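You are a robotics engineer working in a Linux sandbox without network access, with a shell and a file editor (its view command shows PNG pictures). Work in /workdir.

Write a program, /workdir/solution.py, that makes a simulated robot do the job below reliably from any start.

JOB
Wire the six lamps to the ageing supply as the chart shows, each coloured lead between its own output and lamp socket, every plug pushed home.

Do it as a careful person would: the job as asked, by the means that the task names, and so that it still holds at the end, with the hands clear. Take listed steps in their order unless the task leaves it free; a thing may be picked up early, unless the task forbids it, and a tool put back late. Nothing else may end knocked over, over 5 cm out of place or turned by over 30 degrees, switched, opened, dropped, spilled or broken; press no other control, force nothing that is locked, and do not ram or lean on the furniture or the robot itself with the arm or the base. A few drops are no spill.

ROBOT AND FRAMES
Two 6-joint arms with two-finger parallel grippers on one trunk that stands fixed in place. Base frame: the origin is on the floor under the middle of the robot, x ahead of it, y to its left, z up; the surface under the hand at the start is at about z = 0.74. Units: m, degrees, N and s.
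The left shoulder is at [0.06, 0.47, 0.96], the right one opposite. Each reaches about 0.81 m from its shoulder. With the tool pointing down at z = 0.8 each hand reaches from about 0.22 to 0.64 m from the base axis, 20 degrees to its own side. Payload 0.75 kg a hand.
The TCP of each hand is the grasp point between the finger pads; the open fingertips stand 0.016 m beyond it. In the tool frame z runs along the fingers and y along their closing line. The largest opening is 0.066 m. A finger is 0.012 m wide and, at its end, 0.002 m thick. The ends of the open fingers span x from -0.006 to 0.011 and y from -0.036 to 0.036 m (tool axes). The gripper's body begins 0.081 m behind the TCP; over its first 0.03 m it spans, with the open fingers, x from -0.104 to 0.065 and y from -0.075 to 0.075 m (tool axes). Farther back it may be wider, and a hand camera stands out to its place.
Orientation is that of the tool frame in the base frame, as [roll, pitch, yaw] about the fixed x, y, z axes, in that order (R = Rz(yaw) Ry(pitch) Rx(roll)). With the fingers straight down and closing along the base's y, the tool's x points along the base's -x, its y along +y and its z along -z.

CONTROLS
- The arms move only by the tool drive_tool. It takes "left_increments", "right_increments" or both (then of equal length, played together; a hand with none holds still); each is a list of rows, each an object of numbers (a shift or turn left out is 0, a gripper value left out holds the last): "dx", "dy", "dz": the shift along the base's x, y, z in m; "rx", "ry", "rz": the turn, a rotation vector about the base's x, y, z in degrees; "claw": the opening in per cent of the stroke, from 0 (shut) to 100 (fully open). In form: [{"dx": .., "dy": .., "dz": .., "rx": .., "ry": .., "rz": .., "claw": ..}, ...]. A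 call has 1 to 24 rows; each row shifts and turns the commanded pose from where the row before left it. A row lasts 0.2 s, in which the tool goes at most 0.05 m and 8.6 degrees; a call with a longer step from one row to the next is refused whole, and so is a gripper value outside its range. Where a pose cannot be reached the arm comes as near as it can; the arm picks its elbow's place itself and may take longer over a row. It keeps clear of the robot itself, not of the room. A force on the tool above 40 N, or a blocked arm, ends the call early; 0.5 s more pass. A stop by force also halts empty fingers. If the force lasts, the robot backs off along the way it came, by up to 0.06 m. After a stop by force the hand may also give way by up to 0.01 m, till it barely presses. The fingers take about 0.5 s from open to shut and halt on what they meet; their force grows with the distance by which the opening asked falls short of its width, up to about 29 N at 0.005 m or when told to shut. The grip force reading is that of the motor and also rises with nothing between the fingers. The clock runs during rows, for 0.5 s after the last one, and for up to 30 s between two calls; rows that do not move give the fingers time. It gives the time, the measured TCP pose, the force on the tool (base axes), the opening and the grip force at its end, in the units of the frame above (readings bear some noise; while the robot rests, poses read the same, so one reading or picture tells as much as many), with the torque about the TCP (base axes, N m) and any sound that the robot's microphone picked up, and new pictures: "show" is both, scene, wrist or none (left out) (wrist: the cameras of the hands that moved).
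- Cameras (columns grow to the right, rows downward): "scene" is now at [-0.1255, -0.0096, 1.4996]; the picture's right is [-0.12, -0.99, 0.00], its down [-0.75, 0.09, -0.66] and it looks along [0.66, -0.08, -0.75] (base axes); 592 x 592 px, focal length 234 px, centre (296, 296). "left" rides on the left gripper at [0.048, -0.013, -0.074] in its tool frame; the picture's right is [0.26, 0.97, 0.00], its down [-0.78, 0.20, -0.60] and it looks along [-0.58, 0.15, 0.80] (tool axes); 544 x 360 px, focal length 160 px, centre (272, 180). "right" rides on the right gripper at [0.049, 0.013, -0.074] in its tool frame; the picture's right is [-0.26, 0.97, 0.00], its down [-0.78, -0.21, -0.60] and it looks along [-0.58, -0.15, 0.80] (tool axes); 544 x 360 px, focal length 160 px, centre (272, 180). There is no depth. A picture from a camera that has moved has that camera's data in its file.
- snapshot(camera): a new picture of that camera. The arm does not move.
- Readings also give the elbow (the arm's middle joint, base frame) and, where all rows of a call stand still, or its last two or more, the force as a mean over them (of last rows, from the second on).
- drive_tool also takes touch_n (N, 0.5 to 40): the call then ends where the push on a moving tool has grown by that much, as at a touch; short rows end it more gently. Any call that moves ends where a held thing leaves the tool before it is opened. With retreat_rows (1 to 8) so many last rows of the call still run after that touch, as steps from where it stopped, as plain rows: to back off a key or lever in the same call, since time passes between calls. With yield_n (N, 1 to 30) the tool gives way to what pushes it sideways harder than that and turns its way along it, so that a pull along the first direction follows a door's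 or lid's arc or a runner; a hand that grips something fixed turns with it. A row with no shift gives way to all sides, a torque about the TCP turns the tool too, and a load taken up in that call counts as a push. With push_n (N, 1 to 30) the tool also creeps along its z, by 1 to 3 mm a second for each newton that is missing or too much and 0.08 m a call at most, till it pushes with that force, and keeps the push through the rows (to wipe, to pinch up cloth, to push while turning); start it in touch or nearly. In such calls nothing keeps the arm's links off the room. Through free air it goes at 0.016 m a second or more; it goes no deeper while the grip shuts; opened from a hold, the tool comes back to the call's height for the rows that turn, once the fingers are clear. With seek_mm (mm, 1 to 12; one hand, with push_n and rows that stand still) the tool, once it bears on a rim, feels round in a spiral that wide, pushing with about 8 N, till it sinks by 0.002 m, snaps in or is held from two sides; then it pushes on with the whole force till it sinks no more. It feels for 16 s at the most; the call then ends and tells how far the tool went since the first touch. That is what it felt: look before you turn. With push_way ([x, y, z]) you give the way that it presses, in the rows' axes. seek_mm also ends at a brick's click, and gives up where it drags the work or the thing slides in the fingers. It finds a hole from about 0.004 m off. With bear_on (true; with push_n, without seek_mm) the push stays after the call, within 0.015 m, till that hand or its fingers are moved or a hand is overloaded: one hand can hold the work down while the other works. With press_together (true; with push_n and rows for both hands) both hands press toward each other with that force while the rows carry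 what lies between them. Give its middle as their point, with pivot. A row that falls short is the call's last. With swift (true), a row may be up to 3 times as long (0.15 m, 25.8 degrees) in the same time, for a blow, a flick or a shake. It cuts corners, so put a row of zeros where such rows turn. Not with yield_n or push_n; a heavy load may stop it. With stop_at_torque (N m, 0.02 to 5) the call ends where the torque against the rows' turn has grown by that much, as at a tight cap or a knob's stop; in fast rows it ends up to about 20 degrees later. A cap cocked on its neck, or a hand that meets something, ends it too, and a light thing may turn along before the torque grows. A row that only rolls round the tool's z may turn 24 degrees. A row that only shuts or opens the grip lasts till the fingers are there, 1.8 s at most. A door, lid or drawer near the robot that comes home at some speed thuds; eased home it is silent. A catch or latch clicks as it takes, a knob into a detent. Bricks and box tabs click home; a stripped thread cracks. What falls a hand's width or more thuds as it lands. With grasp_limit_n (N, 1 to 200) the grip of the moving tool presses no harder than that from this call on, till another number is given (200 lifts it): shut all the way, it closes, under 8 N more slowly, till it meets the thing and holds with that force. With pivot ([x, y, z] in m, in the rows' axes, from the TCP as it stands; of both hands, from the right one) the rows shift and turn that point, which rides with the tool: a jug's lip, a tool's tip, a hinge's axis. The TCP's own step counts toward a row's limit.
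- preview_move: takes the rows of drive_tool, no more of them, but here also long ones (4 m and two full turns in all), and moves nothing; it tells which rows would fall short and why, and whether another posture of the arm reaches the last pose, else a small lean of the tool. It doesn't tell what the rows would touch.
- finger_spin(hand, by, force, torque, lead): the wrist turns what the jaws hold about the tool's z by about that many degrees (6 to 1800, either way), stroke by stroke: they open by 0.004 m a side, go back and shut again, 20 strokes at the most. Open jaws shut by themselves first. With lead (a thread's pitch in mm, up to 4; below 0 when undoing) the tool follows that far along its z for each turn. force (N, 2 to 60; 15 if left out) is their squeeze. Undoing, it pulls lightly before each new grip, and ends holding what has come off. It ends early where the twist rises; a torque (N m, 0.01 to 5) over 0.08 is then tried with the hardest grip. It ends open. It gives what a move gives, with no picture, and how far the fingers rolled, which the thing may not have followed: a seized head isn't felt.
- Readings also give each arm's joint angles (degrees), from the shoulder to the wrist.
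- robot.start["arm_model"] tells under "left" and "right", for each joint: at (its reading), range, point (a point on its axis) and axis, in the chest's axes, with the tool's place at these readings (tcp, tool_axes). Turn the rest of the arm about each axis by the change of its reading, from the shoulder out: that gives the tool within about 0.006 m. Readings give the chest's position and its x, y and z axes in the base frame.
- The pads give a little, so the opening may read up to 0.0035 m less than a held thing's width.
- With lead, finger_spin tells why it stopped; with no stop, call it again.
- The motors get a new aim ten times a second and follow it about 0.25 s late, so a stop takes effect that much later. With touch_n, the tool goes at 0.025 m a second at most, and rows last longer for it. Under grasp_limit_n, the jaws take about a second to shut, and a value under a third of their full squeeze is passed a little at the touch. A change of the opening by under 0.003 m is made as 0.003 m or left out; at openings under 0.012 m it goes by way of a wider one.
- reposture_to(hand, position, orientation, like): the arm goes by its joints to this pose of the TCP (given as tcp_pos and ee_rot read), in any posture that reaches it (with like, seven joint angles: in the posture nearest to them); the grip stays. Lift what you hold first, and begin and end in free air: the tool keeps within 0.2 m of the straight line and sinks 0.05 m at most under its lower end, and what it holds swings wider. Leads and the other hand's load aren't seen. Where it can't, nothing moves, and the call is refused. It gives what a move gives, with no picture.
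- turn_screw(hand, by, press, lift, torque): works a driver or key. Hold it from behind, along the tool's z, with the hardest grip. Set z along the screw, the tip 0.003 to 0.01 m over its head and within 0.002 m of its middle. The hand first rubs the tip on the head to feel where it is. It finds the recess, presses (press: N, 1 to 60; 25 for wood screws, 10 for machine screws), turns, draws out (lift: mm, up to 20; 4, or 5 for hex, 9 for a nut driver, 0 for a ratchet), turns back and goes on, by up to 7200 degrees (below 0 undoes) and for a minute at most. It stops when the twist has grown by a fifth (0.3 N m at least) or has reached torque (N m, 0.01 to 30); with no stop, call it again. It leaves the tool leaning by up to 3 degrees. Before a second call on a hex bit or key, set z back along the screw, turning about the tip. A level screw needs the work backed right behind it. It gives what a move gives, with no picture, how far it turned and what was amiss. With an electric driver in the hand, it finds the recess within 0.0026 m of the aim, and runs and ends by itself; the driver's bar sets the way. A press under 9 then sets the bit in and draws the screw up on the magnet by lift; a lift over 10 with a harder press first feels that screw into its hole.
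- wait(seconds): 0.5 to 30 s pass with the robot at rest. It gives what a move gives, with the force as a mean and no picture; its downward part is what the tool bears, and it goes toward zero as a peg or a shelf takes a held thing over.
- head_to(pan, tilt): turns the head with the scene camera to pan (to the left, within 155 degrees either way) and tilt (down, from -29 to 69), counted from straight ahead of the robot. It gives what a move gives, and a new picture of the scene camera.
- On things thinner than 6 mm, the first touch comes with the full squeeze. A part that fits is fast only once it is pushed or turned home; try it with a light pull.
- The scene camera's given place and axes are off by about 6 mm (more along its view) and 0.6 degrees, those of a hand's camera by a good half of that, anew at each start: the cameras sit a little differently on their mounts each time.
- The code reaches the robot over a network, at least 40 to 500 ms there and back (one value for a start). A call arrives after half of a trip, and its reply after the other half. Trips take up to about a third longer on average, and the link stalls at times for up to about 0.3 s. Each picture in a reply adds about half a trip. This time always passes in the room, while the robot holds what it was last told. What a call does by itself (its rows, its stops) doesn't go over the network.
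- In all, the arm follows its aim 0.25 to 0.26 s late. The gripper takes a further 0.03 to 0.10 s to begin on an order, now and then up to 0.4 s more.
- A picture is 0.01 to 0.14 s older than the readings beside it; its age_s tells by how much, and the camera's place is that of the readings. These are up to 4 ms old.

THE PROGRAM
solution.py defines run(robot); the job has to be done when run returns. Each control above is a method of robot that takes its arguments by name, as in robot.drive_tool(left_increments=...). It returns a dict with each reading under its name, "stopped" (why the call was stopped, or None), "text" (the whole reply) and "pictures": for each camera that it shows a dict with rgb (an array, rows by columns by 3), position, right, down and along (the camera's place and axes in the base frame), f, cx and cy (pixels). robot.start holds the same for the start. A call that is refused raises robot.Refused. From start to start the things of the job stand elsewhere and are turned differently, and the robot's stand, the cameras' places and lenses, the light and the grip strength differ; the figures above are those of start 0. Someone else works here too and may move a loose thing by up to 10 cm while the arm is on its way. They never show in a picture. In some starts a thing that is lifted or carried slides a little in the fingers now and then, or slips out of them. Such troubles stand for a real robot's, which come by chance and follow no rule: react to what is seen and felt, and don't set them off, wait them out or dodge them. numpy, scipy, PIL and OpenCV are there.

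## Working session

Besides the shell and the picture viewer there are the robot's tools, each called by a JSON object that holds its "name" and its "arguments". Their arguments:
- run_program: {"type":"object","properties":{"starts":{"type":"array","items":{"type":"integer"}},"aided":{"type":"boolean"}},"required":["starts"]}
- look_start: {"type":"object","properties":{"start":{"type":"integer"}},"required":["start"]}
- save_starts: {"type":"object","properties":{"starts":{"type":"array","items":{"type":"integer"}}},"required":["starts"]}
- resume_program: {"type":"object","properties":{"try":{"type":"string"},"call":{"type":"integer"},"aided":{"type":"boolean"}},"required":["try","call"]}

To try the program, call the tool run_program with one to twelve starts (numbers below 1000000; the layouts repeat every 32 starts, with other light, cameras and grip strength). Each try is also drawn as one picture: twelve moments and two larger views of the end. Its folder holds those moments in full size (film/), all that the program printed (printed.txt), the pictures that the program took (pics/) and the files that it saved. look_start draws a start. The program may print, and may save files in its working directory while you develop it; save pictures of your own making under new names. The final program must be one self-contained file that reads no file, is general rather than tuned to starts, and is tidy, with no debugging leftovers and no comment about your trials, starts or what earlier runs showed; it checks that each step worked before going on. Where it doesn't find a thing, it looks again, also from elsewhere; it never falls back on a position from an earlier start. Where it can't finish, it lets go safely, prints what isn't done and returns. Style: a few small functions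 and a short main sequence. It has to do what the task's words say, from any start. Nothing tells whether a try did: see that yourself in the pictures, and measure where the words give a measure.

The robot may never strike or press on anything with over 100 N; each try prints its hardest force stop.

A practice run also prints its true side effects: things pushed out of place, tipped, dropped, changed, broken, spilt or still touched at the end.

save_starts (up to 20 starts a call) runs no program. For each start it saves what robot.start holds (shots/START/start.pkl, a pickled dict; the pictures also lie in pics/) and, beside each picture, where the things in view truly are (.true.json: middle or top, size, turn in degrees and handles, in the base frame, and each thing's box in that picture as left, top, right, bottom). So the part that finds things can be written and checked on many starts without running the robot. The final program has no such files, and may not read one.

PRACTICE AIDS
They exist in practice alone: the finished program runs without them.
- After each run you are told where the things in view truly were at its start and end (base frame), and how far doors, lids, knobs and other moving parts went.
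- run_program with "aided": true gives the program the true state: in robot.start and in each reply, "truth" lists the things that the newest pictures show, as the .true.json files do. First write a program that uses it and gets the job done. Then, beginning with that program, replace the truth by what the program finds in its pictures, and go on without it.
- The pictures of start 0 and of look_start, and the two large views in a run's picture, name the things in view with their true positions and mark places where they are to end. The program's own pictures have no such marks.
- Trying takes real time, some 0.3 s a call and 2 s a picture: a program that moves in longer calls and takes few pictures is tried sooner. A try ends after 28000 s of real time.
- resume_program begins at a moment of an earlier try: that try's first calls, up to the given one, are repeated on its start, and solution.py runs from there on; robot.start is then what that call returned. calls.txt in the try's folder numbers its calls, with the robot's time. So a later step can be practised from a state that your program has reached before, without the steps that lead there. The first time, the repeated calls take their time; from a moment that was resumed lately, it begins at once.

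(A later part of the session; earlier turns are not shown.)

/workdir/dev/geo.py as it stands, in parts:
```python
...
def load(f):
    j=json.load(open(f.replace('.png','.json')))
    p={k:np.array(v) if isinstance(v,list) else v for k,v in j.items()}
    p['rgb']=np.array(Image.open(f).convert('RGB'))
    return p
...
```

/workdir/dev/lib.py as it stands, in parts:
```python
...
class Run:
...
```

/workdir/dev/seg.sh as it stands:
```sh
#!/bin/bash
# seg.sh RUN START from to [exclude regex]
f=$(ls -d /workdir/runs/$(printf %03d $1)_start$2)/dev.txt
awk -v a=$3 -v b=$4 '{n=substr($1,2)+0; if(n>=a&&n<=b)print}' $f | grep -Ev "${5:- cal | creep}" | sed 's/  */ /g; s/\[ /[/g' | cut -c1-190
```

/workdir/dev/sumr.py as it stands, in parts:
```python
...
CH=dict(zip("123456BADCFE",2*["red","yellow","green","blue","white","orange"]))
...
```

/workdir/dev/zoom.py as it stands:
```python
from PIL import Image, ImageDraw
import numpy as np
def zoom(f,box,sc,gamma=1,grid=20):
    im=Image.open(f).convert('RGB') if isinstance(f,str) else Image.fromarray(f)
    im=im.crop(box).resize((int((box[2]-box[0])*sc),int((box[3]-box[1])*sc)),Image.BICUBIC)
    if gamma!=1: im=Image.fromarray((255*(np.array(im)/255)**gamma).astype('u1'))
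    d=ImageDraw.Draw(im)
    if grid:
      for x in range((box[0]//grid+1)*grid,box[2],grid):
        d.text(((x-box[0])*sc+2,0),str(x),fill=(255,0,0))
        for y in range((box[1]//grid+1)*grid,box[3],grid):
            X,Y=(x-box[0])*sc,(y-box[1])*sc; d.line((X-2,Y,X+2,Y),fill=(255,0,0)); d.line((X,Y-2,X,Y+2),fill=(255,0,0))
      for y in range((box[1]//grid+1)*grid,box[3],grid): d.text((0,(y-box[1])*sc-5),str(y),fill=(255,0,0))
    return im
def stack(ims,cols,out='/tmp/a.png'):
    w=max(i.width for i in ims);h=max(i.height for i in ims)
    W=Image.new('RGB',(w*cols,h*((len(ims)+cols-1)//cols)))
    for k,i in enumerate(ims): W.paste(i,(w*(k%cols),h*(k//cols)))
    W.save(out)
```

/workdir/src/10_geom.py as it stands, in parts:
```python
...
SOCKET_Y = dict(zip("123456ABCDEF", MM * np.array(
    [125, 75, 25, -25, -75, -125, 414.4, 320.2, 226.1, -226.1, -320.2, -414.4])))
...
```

{"name": "run_program", "arguments": {"starts": [1,13,14,23,29,30], "aided": true}}

```text
start 1: the program ran to its end; ended at 799 s after 692 calls; force stops 1, the hardest at 40 N; side effects: none; picture: runs/019_start1/film.png
truly, at the start (base frame, m): red lead middle [0.327, 0.009, 0.743]; red plug middle [0.278, 0.138, 0.746], turned -99.0 degrees; red plug middle [0.327, 0.147, 0.746], turned -53.0 degrees; yellow lead middle [0.388, 0.156, 0.743]; yellow plug middle [0.363, 0.293, 0.746], turned -123.0 degrees; yellow plug middle [0.413, 0.293, 0.746], turned -101.0 degrees; green lead middle [0.369, -0.155, 0.746]; green plug middle [0.385, -0.278, 0.746], turned -121.0 degrees; green plug middle [0.435, -0.281, 0.746], turned 174.0 degrees; blue lead middle [0.277, 0.208, 0.743]; blue plug middle [0.235, 0.34, 0.746], turned -40.0 degrees; blue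 plug middle [0.284, 0.346, 0.746], turned -125.0 degrees; white lead middle [0.379, -0.218, 0.743]; white plug middle [0.347, -0.353, 0.746], turned -108.0 degrees; white plug middle [0.397, -0.355, 0.746], turned -76.0 degrees; orange lead middle [0.442, 0.028, 0.744]
truly, at the end (base frame, m): red lead middle [0.433, 0.263, 0.763]; red plug middle [0.481, 0.32, 0.78], turned -158.0 degrees; yellow lead middle [0.406, 0.242, 0.762]; yellow plug middle [0.48, 0.413, 0.779], turned 77.0 degrees; green lead middle [0.385, -0.099, 0.763]; green plug middle [0.481, -0.226, 0.78], turned -91.0 degrees; blue lead middle [0.391, 0.094, 0.764]; blue plug middle [0.481, -0.025, 0.78], turned -90.0 degrees; white lead middle [0.408, -0.247, 0.768]; white plug middle [0.481, -0.075, 0.78], turned -123.0 degrees; white plug middle [0.48, -0.413, 0.78], turned 96.0 degrees; orange lead middle [0.361, -0.193, 0.757]; orange plug middle [0.481, -0.32, 0.78], turned -119.0 degrees; orange plug middle [0.481, -0.125, 0.78], turned -171.0 degrees; sample lamp middle [0.545, 0.414, 0.848], turned 90.0 degrees; sample lamp middle [0.545, -0.414, 0.848], turned -170.0 degrees
missing []

start 13: the program ran to its end; ended at 1599 s after 1306 calls; force stops 0; side effects: none; picture: runs/019_start13/film.png
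truly, at the start (base frame, m): red lead middle [0.414, -0.172, 0.743]; red plug middle [0.325, -0.066, 0.746], turned -84.0 degrees; red plug middle [0.368, -0.041, 0.746], turned -33.0 degrees; yellow lead middle [0.416, 0.101, 0.744]; yellow plug middle [0.369, 0.234, 0.746], turned 161.0 degrees; yellow plug middle [0.391, 0.23, 0.747], turned -69.0 degrees; green lead middle [0.399, -0.423, 0.743]; green plug middle [0.332, -0.545, 0.746], turned -128.0 degrees; green plug middle [0.38, -0.561, 0.746], turned -86.0 degrees; blue lead middle [0.347, 0.274, 0.743]; blue plug middle [0.39, 0.402, 0.746], turned -82.0 degrees; blue plug middle [0.436, 0.382, 0.746], turned -44.0 degrees; white lead middle [0.508, -0.247, 0.743]; white plug middle [0.48, -0.372, 0.746], turned -110.0 degrees; white plug middle [0.527, -0.389, 0.746], turned -134.0 degrees; orange lead middle [0.454, 0.068, 0.743]
truly, at the end (base frame, m): red lead middle [0.429, 0.072, 0.757]; red plug middle [0.531, 0.22, 0.78], turned -158.0 degrees; red plug middle [0.53, 0.025, 0.779], turned 34.0 degrees; yellow lead middle [0.473, 0.139, 0.772]; yellow plug middle [0.53, 0.313, 0.78], turned 97.0 degrees; yellow plug middle [0.53, -0.024, 0.78], turned -129.0 degrees; green lead middle [0.441, -0.157, 0.762]; green plug middle [0.531, -0.075, 0.78], turned 90.0 degrees; green plug middle [0.53, -0.325, 0.78], turned 134.0 degrees; blue lead middle [0.445, 0.011, 0.801]; blue plug middle [0.53, -0.125, 0.779], turned 163.0 degrees; blue plug middle [0.531, 0.126, 0.78], turned -9.0 degrees; white lead middle [0.462, -0.344, 0.764]; white plug middle [0.531, -0.175, 0.78], turned -139.0 degrees; white plug middle [0.53, -0.513, 0.78], turned -92.0 degrees; orange lead middle [0.448, -0.272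, 0.763]
missing []

start 14: the program ran to its end; ended at 1512 s after 979 calls; force stops 1, the hardest at 40 N; side effects: none; picture: runs/019_start14/film.png
truly, at the start (base frame, m): red lead middle [0.25, -0.167, 0.743]; red plug middle [0.215, -0.033, 0.746], turned -110.0 degrees; red plug middle [0.265, -0.029, 0.746], turned -59.0 degrees; yellow lead middle [0.374, 0.28, 0.743]; yellow plug middle [0.391, 0.417, 0.746], turned 102.0 degrees; yellow plug middle [0.439, 0.403, 0.746], turned 169.0 degrees; green lead middle [0.331, -0.361, 0.743]; green plug middle [0.344, -0.499, 0.746], turned -94.0 degrees; green plug middle [0.392, -0.485, 0.746], turned -52.0 degrees; blue lead middle [0.349, 0.17, 0.744]; blue plug middle [0.385, 0.304, 0.746], turned -119.0 degrees; blue plug middle [0.43, 0.282, 0.746], turned 162.0 degrees; white lead middle [0.441, -0.208, 0.743]; white plug middle [0.372, -0.325, 0.746], turned -133.0 degrees; white plug middle [0.417, -0.347, 0.746], turned -117.0 degrees; orange lead middle [0.454, 0.126, 0.743]
truly, at the end (base frame, m): red lead middle [0.408, 0.205, 0.76]; red plug middle [0.481, 0.125, 0.78], turned 51.0 degrees; red plug middle [0.48, 0.32, 0.78], turned 98.0 degrees; yellow lead middle [0.384, 0.244, 0.761]; yellow plug middle [0.481, 0.075, 0.78], turned 50.0 degrees; yellow plug middle [0.48, 0.414, 0.78], turned -78.0 degrees; green lead middle [0.437, -0.066, 0.759]; green plug middle [0.481, 0.025, 0.78], turned -87.0 degrees; green plug middle [0.48, -0.226, 0.779], turned 160.0 degrees; blue lead middle [0.371, 0.101, 0.764]; blue plug middle [0.481, -0.024, 0.78], turned -87.0 degrees; blue plug middle [0.48, 0.225, 0.78], turned 81.0 degrees; white lead middle [0.455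, -0.241, 0.77]; white plug middle [0.481, -0.414, 0.78], turned 89.0 degrees; white plug middle [0.481, -0.075, 0.78], turned -46.0 degrees; orange lead middle [0.444, -0.231, 0.762]
missing []

start 23: the program ran to its end; ended at 1398 s after 1137 calls; force stops 0; side effects: none; picture: runs/019_start23/film.png
truly, at the start (base frame, m): red lead middle [0.422, -0.091, 0.745]; red plug middle [0.367, 0.038, 0.746], turned -82.0 degrees; red plug middle [0.425, 0.048, 0.746], turned -107.0 degrees; yellow lead middle [0.439, 0.202, 0.755]; yellow plug middle [0.391, 0.318, 0.747], turned -150.0 degrees; yellow plug middle [0.457, 0.345, 0.746], turned 174.0 degrees; green lead middle [0.258, -0.219, 0.743]; green plug middle [0.227, -0.354, 0.746], turned -112.0 degrees; green plug middle [0.277, -0.356, 0.746], turned -71.0 degrees; blue lead middle [0.311, 0.414, 0.743]; blue plug middle [0.325, 0.552, 0.746], turned -64.0 degrees; blue plug middle [0.373, 0.538, 0.746], turned -149.0 degrees; white lead middle [0.412, -0.173, 0.743]; white plug middle [0.407, -0.312, 0.746], turned -56.0 degrees; white plug middle [0.456, -0.303, 0.746], turned -137.0 degrees; orange lead middle [0.454, 0.128, 0.751]
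truly, at the end (base frame, m): red lead middle [0.441, 0.229, 0.769]; red plug middle [0.48, 0.37, 0.78], turned 97.0 degrees; yellow lead middle [0.386, 0.293, 0.765]; yellow plug middle [0.481, 0.464, 0.78], turned 90.0 degrees; green lead middle [0.447, -0.025, 0.757]; green plug middle [0.481, -0.176, 0.78], turned 67.0 degrees; blue lead middle [0.44, 0.112, 0.758]; white lead middle [0.389, -0.198, 0.759]; white plug middle [0.481, -0.364, 0.78], turned 90.0 degrees; white plug middle [0.481, -0.025, 0.78], turned 99.0 degrees; orange lead middle [0.413, -0.184, 0.781]; orange plug middle [0.481, -0.27, 0.78], turned 102.0 degrees; orange plug middle [0.481, -0.075, 0.78], turned -68.0 degrees; sample lamp middle [0.545, 0.464, 0.848], turned 90.0 degrees; sample lamp middle [0.545, -0.364, 0.848], turned -170.0 degrees; sample lamp middle [0.545, 0.37, 0.848], turned 140.0 degrees
missing []

start 29: the program ran to its end; ended at 2232 s after 1282 calls; force stops 0; side effects: none; picture: runs/019_start29/film.png
truly, at the start (base frame, m): red lead middle [0.309, -0.062, 0.743]; red plug middle [0.231, 0.05, 0.746], turned -65.0 degrees; red plug middle [0.273, 0.074, 0.746], turned 116.0 degrees; yellow lead middle [0.338, 0.192, 0.743]; yellow plug middle [0.359, 0.33, 0.746], turned 156.0 degrees; yellow plug middle [0.406, 0.313, 0.746], turned -108.0 degrees; green lead middle [0.237, -0.185, 0.744]; green plug middle [0.262, -0.319, 0.746], turned -129.0 degrees; blue lead middle [0.263, 0.32, 0.743]; blue plug middle [0.281, 0.458, 0.746], turned -65.0 degrees; blue plug middle [0.329, 0.443, 0.746], turned -150.0 degrees; white lead middle [0.269, -0.129, 0.744]; white plug middle [0.315, -0.263, 0.746], turned 19.0 degrees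; white plug middle [0.35, -0.235, 0.746], turned 18.0 degrees; orange lead middle [0.356, 0.094, 0.745]; orange plug middle [0.363, -0.046, 0.746], turned -53.0 degrees
truly, at the end (base frame, m): red lead middle [0.296, 0.296, 0.75]; red plug middle [0.481, 0.37, 0.78], turned 89.0 degrees; yellow lead middle [0.396, 0.293, 0.772]; yellow plug middle [0.48, 0.126, 0.78], turned 139.0 degrees; yellow plug middle [0.481, 0.464, 0.78], turned 94.0 degrees; green lead middle [0.405, -0.069, 0.756]; green plug middle [0.48, 0.074, 0.78], turned -88.0 degrees; green plug middle [0.481, -0.176, 0.78], turned -88.0 degrees; blue lead middle [0.391, 0.181, 0.773]; blue plug middle [0.481, 0.026, 0.78], turned 87.0 degrees; blue plug middle [0.481, 0.276, 0.78], turned 40.0 degrees; white lead middle [0.407, -0.179, 0.763]; white plug middle [0.481, -0.025, 0.78], turned -91.0 degrees; white plug middle [0.48, -0.363, 0.78], turned 89.0 degrees; orange lead middle [0.354, -0.174, 0.76]; orange plug middle [0.481, -0.27, 0.78], turned -7.0 degrees
missing ['1']

start 30: the program ran to its end; ended at 880 s after 599 calls; force stops 0; side effects: none; picture: runs/019_start30/film.png
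truly, at the start (base frame, m): red lead middle [0.32, 0.085, 0.743]; red plug middle [0.274, 0.216, 0.746], turned -105.0 degrees; red plug middle [0.323, 0.224, 0.746], turned -54.0 degrees; yellow lead middle [0.462, 0.228, 0.743]; yellow plug middle [0.423, 0.355, 0.746], turned -77.0 degrees; yellow plug middle [0.47, 0.37, 0.746], turned -2.0 degrees; green lead middle [0.317, -0.372, 0.743]; green plug middle [0.343, -0.509, 0.746], turned -89.0 degrees; green plug middle [0.389, -0.491, 0.746], turned -47.0 degrees; blue lead middle [0.354, 0.331, 0.743]; blue plug middle [0.33, 0.468, 0.746], turned -48.0 degrees; blue plug middle [0.38, 0.467, 0.746], turned -133.0 degrees; white lead middle [0.394, -0.206, 0.743]; white plug middle [0.375, -0.288, 0.746], turned -63.0 degrees; white plug middle [0.422, -0.306, 0.746], turned -34.0 degrees; orange lead middle [0.41, -0.074, 0.743]
truly, at the end (base frame, m): red lead middle [0.374, 0.201, 0.759]; red plug middle [0.479, 0.32, 0.78], turned 84.0 degrees; yellow lead middle [0.408, 0.245, 0.775]; yellow plug middle [0.481, 0.414, 0.78], turned 90.0 degrees; green lead middle [0.385, -0.099, 0.769]; green plug middle [0.481, -0.226, 0.78], turned -93.0 degrees; blue lead middle [0.368, 0.084, 0.762]; blue plug middle [0.481, -0.025, 0.78], turned -92.0 degrees; white lead middle [0.415, -0.235, 0.783]; white plug middle [0.481, -0.075, 0.78], turned 62.0 degrees; white plug middle [0.481, -0.414, 0.78], turned 90.0 degrees; orange lead middle [0.363, -0.246, 0.764]; orange plug middle [0.481, -0.125, 0.78], turned -89.0 degrees; orange plug middle [0.481, -0.32, 0.78], turned -124.0 degrees; sample lamp middle [0.545, 0.414, 0.848], turned 90.0 degrees; sample lamp middle [0.545, -0.414, 0.848], turned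 -170.0 degrees
missing []
```

```bash
cd /workdir && python3 dev/sumr.py 19 && cat > dev/fin.py <<'EOF'
"""fin.py RUN : the last true place of every plug against its socket"""
from lib import *
TS=pickle.load(open('truest.pkl','rb')); CH=dict(zip("123456BADCFE",2*["red","yellow","green","blue","white","orange"]))
for d in sorted(glob.glob(f'/workdir/runs/{int(sys.argv[1]):03d}_start*')):
    st=int(d.split('start')[-1]); R=Run(f'{sys.argv[1]}.{st}'); out=[]
    for s,y in SOCKET_Y.items():
        v='--'
        for n,kw,r in R.log[-60:]:
            for t in r.get('truth') or []:
                c=np.array(t['centre'])-TS[st%32]
                if t['name']==CH[s]+' plug' and abs(c[1]-y)<.005 and c[0]>-.02 and abs(c[2]-.04)<.005: v=round(c[0]*1000)
        out.append(f'{s}:{v}')
    print(st,' '.join(out))
EOF
cd dev && python3 fin.py 19
```

```text
start1 693 calls: | bC | b4 miss96 STOP96 | oE w24 T134:fingers_hold_24_mm ; | o6 | rB | r1 | gD | g3 | yA POP426 | y2 seat491B(-2.9,0.11) seat493B(-2.4,0.1) seat495B(-3.0,0.11) outB@495 | rB | wF | w5 F18 miss620 miss640 STOP640 F18 seat667F(-1.8,0.94) seat690A(-1.7,0.93)
start13 1307 calls: | bC | b4 lay75 ; | oE w24 T134:fingers_hold_24_mm ; | o6 | rB hi w25 T227:fingers_hold_25_mm ; hi w23 T241:fingers_hold_23_mm ; tug250 ; hi lay282 ; lay304 ; hi w24 T322:fingers_hold_24_mm | yA lay339 ; hi lay360 | gD | g3 | yA hi lay464 T465:stopped_row_1_(right_h STOP465 ; tug474 POP486 pop, pop486 seat491E(-3.1,0.94) reseat@491 F18 seat513D(-1.9,0.96) seat5156(0.0,0.0) seat5176(0.0,0.0) seat5196(0.0,0.0) out6@519 seat5214(0.0,0.0) seat5234(0.0,0.0) seat5254(0.0,0.0) out4@525 seat5273(-3.3,0.92) reseat@527 | b4 tug556 ; hi lay584 ; tug598 | o6 | yA hi | y2 lay711 | wF tug724 ; F18 | w5 T789:could_not_be_approache ; tug798 T808:fingers_hold_0_mm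 ; w13 miss848 T849:has_slipped_out ; tug859 T869:fingers_hold_2_mm | y2 | b4 | w5 | rB tug996 POP1008 pop, pop1008 seat1017D(0.0,0.0) seat1019D(0.0,0.0) seat1021D(0.0,0.0) outD@1021 seat10236(-3.7,0.95) reseat@1023 F18 seat10474(-1.7,0.82) seat10493(-7.5,0.05) seat10513(-11.0,0.11) seat10533(-9.6,0.1) out3@1053 | gD | g3 w17 | rB tug1145 T1156:stopped_row_8_(right_h STOP1156 ; | r1 hi seat12504(-2.3,0.93) reseat@1250 F18 seat12723(-3.4,0.94) reseat@1272 w17 F18
start14 980 calls: | rB lay37 ; | r1 T86:no_lies ; tug95 ; | bC POP180 miss186 POP187 seat217C(-0.2,0.56) seat221C(-0.3,0.54) seat223B(-3.4,0.09) seat225B(-2.9,0.09) seat227B(-3.6,0.09) outB@227 | rB tug234 T244:fingers_hold_0_mm | b4 hi | oE tug295 ; w24 T322:fingers_hold_24_mm ; | o6 | gD | g3 STOP487 | wF T497:no_room_to_grip ; | w5 T544:no_room_to_grip ; tug553 ; T574:no_room_to_grip ; tug583 w24 T592:fingers_hold_24_mm | yA | y2 tug644 ; hi | rB tug705 POP716 seat725D(-2.3,0.94) reseat@725 F18 seat757C(-1.6,0.94) seat759A(-3.7,0.1) seat761A(-2.8,0.11) seat763A(-3.8,0.1) outA@763 | yA | rB hi | w5 T845:no_room_to_grip ; tug854 ; hi lay886 ; tug899 T909:fingers_hold_1_mm ;
start23 1138 calls: | gD | g3 w24 T71:fingers_hold_24_mm ; tug80 w24 T89:fingers_hold_24_mm ; w24 T103:fingers_hold_24_mm ; tug112 w24 T121:fingers_hold_24_mm ; w24 T135:fingers_hold_24_mm | rB F18 seat176B(-1.9,0.75) | r1 | oE tug223 ; tug243 ; lay274 ; lay297 ; | o6 tug351 T363:stopped_row_10_(left_h POP363 pop, pop363 STOP363 seat3741(0.0,0.0) seat3761(0.0,0.0) seat3781(0.0,0.0) out1@378 seat380B(-3.2,0.08) seat382B(4.1,0.05) seat384B(-3.2,0.06) outB@384 | bC | b4 w24 T436:fingers_hold_24_mm ; tug446 ; | rB | r1 | yA tug584 | wF tug603 T613:fingers_hold_0_mm ; | w5 tug661 ; hi POP690 seat716E(-3.7,0.1) seat718E(-2.9,0.1) seat720E(-3.5,0.1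) outE@720 | yA | y2 | g3 tug817 T820:cable_not ; F18 | oE hi | o6 tug914 T924:fingers_hold_0_mm ; tug933 ; tug953 T957:cable_not ; tug967 T971:cable_not ; tug981 T984:cable_not ; tug993 POP1004 seat1012D(0.0,0.0) seat1014D(0.0,0.0) seat1016D(0.0,0.0) outD@1016 | gD | o6
start29 1283 calls: | gD F18 | wF | bC | rB F18 miss175 | r1 tug205 T215:fingers_hold_0_mm ; tug224 T234:fingers_hold_0_mm ; tug243 T253:fingers_hold_0_mm ; tug262 T272:fingers_hold_0_mm ; tug281 T291:fingers_hold_0_mm | g3 tug300 T303:cable_not ; tug313 ; hi miss357 STOP357 miss376 STOP376 | b4 | w5 hi | oE hi w24 T507:fingers_hold_24_mm ; | o6 tug557 ; | yA | y2 F18 | r1 tug700 T711:fingers_hold_2_mm ; tug721 T731:fingers_hold_1_mm ; tug741 ; tug762 T766:cable_not ; tug776 T780:cable_not ; tug790 T794:cable_not ; tug804 T808:cable_not ; tug818 T822:cable_not ; tug832 T836:cable_not ; tug846 T850:cable_not ; tug860 T864:cable_not ; tug874 T878:cable_not ; tug888 T892:cable_not ; tug902 T906:cable_not ; tug916 T920:cable_not ; tug930 T934:cable_not ; tug944 T948:cable_not ; tug958 T962:cable_not ; tug972 T976:cable_not ; tug986 T990:cable_not ; tug1000 T1004:cable_not ; tug1014 T1018:cable_not ; tug1028 T1032:cable_not ; tug1042 T1046:cable_not ; tug1056 T1060:cable_not ; tug1070 T1074:cable_not ; tug1084 T1088:cable_not ; tug1098 T1102:cable_not ; tug1112 T1116:cable_not ; tug1126 T1137:fingers_hold_0_mm ; tug1147 T1151:cable_not ; tug1161 T1165:cable_not ; tug1175 T1179:cable_not ; tug1189 T1193:cable_not ; tug1203 T1207:cable_not ; tug1217 T1221:cable_not ; tug1231 T1235:cable_not ; tug1245 T1249:cable_not ; tug1259 T1263:cable_not ; tug1273 T1277:cable_not
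start30 600 calls: | oE | o6 | rB | r1 | bC | b4 | gD | g3 | wF | w5 F18 | yA tug438 ; tug459 ; hi | y2 seat573C(-3.5,0.96) reseat@573 F18 seat595B(-2.0,0.95)
1 1:-10 2:-9 3:-9 4:-9 5:-9 6:-9 A:-10 B:-9 C:-9 D:-9 E:-9 F:-10
13 1:-10 2:-10 3:-9 4:-10 5:-9 6:-- A:-10 B:-9 C:-9 D:-10 E:-- F:-10
14 1:-9 2:-9 3:-9 4:-9 5:-9 6:-- A:-10 B:-10 C:-10 D:-10 E:-- F:-9
23 1:-9 2:-9 3:-9 4:-9 5:-9 6:-9 A:-9 B:-10 C:-9 D:-9 E:-9 F:-9
29 1:-- 2:-10 3:-10 4:-9 5:-9 6:-- A:-9 B:-9 C:-9 D:-9 E:-9 F:-10
30 1:-9 2:-9 3:-9 4:-9 5:-9 6:-9 A:-9 B:-11 C:-9 D:-9 E:-9 F:-9
```

```bash
cd /workdir && for a in "1 118 134" "13 118 134" "23 56 71" "23 80 89" "23 421 436" "14 306 322" "29 492 507" "13 212 227"; do set -- $a; echo "== $a"; dev/seg.sh 19 $1 $2 $3 ' cal |found|=====|TROUBLE|high' | cut -c1-130; done
```

```text
== 1 118 134
[122] seated 4 [-0.1 -0.2 -0.1 -10.1 0.1 -0.1] 0.95
[124] pick right (30, 21, 10) True [-70.5 -117.3 6.5 -0. -0. -120. ]
[127] sight 0.96[-71.3 -119.9 6.1 2.4 -2. -117. ] 0.94[-116.1 -96.5 6.6 -0.1 0.4 -117.6]
[129] sight 0.95[-71.3 -120.5 5.8 0.9 -0.8 -117.4] 0.92[-115.5 -96.2 7.3 -0.1 1. -117.6]
[130] creep [0.03 -0.28 17.15]
[131] creep [0.21 -0.05 12.76]
[132] creep [-0.72 -0.36 8.24]
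[133] creep [0.48 -0.48 7.87]
[134] creep [5.74 -3.24 4.69]
[134] closed [-5.74 3.24 -4.69] 0.0244 [-4.1 -6.6 12.4]
== 13 118 134
[119] seated 4 [-0.1 -0.2 -0. -4.3 0.1 -0.5] 0.95
[121] pick right (30, 27, 10) True [-52.3 23.1 6.5 0. 0. -82.5]
[124] sight 0.96[-58. 19.7 5.5 0.5 0.6 -90.1]
[124] pick right (30, 21, 10) True [-58. 19.7 5.5 0.5 0.6 -90.1]
[127] sight 0.96[-58.2 19.8 5.5 1. -1.2 -90.4]
[129] sight 0.97[-58.2 19.3 5.7 -3.1 -1.5 -91.5]
[130] creep [0.11 1.24 23.64]
[131] creep [-0.79 0.04 17.46]
[132] creep [-0.72 -0.07 11.77]
[133] creep [-0.06 -0.69 6.97]
[134] creep [5.12 -1.19 3.94]
[134] closed [-5.12 1.19 -3.94] 0.0244 [-4.8 -8.9 7.6]
== 23 56 71
[56] pushed 15 [1.5 -226.9 39.4 0.7 -1.4 -0.7] [-12.5 -10. 4.2] snap
[59] seated D [0.4 -0.2 -0.1 2.3 0.5 -0.1] 0.93
[61] pick right (0, 27, -10) True [-262. -413. 6.5 0. 0. -90. ]
[64] sight 0.86[-264.3 -413.3 6.6 -7.4 6.2 -88.8]
[66] sight 0.82[-263.7 -413.3 6.7 -2.9 0.7 -87.5]
[67] creep [-1.04 -0.66 18.53]
[68] creep [-1.79 -1.14 13.48]
[69] creep [-1.92 -1.65 10.03]
[70] creep [-2.02 -1.77 9.65]
[71] creep [-1.93 -1.68 9.65]
[71] closed [1.93 1.68 -9.65] 0.0238 [-1.5 -1.3 3.9]
== 23 80 89
[80] tug right [-265.3 -366.5 2.5 0. 0. -86.9] (0, 27, -12) 88 100 [-269.34 -417.01 2.5 ]
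[85] creep [-1.89 -0.98 16.71]
[86] creep [-2.55 -1.54 12.7 ]
[87] creep [-2.48 -2.48 8.04]
[88] creep [-2.25 -2.25 8.04]
[89] creep [-2.16 -2.15 8.04]
[89] closed [2.16 2.15 -8.04] 0.0238 [-2.4 -3.5 4.3]
== 23 421 436
[423] seated C [0.4 -0.3 -0. 89.2 -0.3 -0. ] 0.95
[425] pick left (0, 27, 0) True [-245.4 208.6 6.5 0. 0. 105. ]
[429] sight 0.94[-246. 208.2 5.8 1.2 2.9 103.8]
[431] sight 0.94[-246.1 208.8 5.9 1.3 0.5 103.7]
[432] creep [0.5 -0.34 16.58]
[433] creep [-0.04 -0.29 12.86]
[434] creep [-0.17 -0.29 8.13]
[435] creep [-0.64 -0.34 6.66]
[436] creep [-0.64 -0.24 6.57]
[436] closed [0.64 0.24 -6.57] 0.0238 [1.6 -0.9 3.5]
== 14 306 322
[311] pick left (0, 27, 0) False [-177.9 63.7 6.5 -0. -0. -127.5]
[315] sight 0.96[-177.8 64.8 6.3 -0.4 -2. -127.5]
[317] sight 0.84[-178.6 64.3 6.2 -3.1 -1. -127.9]
[318] creep [1.36 -0.51 18.19]
[319] creep [2.47 -2.01 16.41]
[320] creep [3.21 -2.82 13.91]
[321] creep [2.53 -3.06 12.02]
[322] creep [2.12 -3.29 4. ]
[322] closed [-2.12 3.29 -4. ] 0.0239 [2.7 -0.9 13. ]
== 29 492 507
[492] pushed 15 [2. -75.2 39.5 0.1 -1.1 0.8] [-5.2 -9.6 0.1] snap
[495] seated 5 [0.5 -0.1 -0.1 -0.1 0.2 -0.4] 0.86
[497] pick right (30, 27, 10) True [-80.3 -90.9 6.5 0. 0. -82.5]
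[500] sight 0.85[-125.4 -104.3 6.9 -4.8 4.3 -77.8] 0.80[-76.6 -92.2 6.1 2.2 -4.9 -76.5]
[502] sight 0.86[-125.2 -104.4 7. -3.6 1.9 -77.6] 0.86[-76.2 -92.8 6. -1.4 -1.6 -76.5]
[503] creep [1.59 -0.68 12.06]
[504] creep [-0.17 1.01 12.17]
[505] creep [0.48 2.2 12.09]
[506] creep [0.53 1.8 9.5 ]
[507] creep [0.79 2.06 5.17]
[507] closed [-0.79 -2.06 -5.17] 0.0239 [2.4 5.9 3.4]
== 13 212 227
[212] pushed 12 [-0. -125.2 39.8 0.4 -0. 0.1] [-9.5 -4.6 1.5] snap
[215] seated 6 [-0.1 -0.1 -0. -3.2 -0.2 -0.1] 0.93
[217] pick right (0, 27, 0) False [-203.7 34.9 6.5 0. 0. 97.5]
[220] sight 0.93[-220.6 36.1 6. 0.4 0.6 96. ] 0.93[-203.6 35.1 6.2 -0.2 -0.7 92.5]
[222] sight 0.93[-203.3 35.1 6.3 -0.6 -1.8 92.3] 0.87[-220.3 36.3 6. -2.3 2.7 95.6]
[223] creep [0.72 0.57 15.32]
[224] creep [-0.32 -0. 10.95]
[225] creep [-0.66 -0.29 7.85]
[226] creep [-0.19 0.13 6.96]
[227] creep [0.79 1.11 6.67]
[227] closed [-0.79 -1.11 -6.67] 0.0248 [-5.5 -10. 21.7]
```

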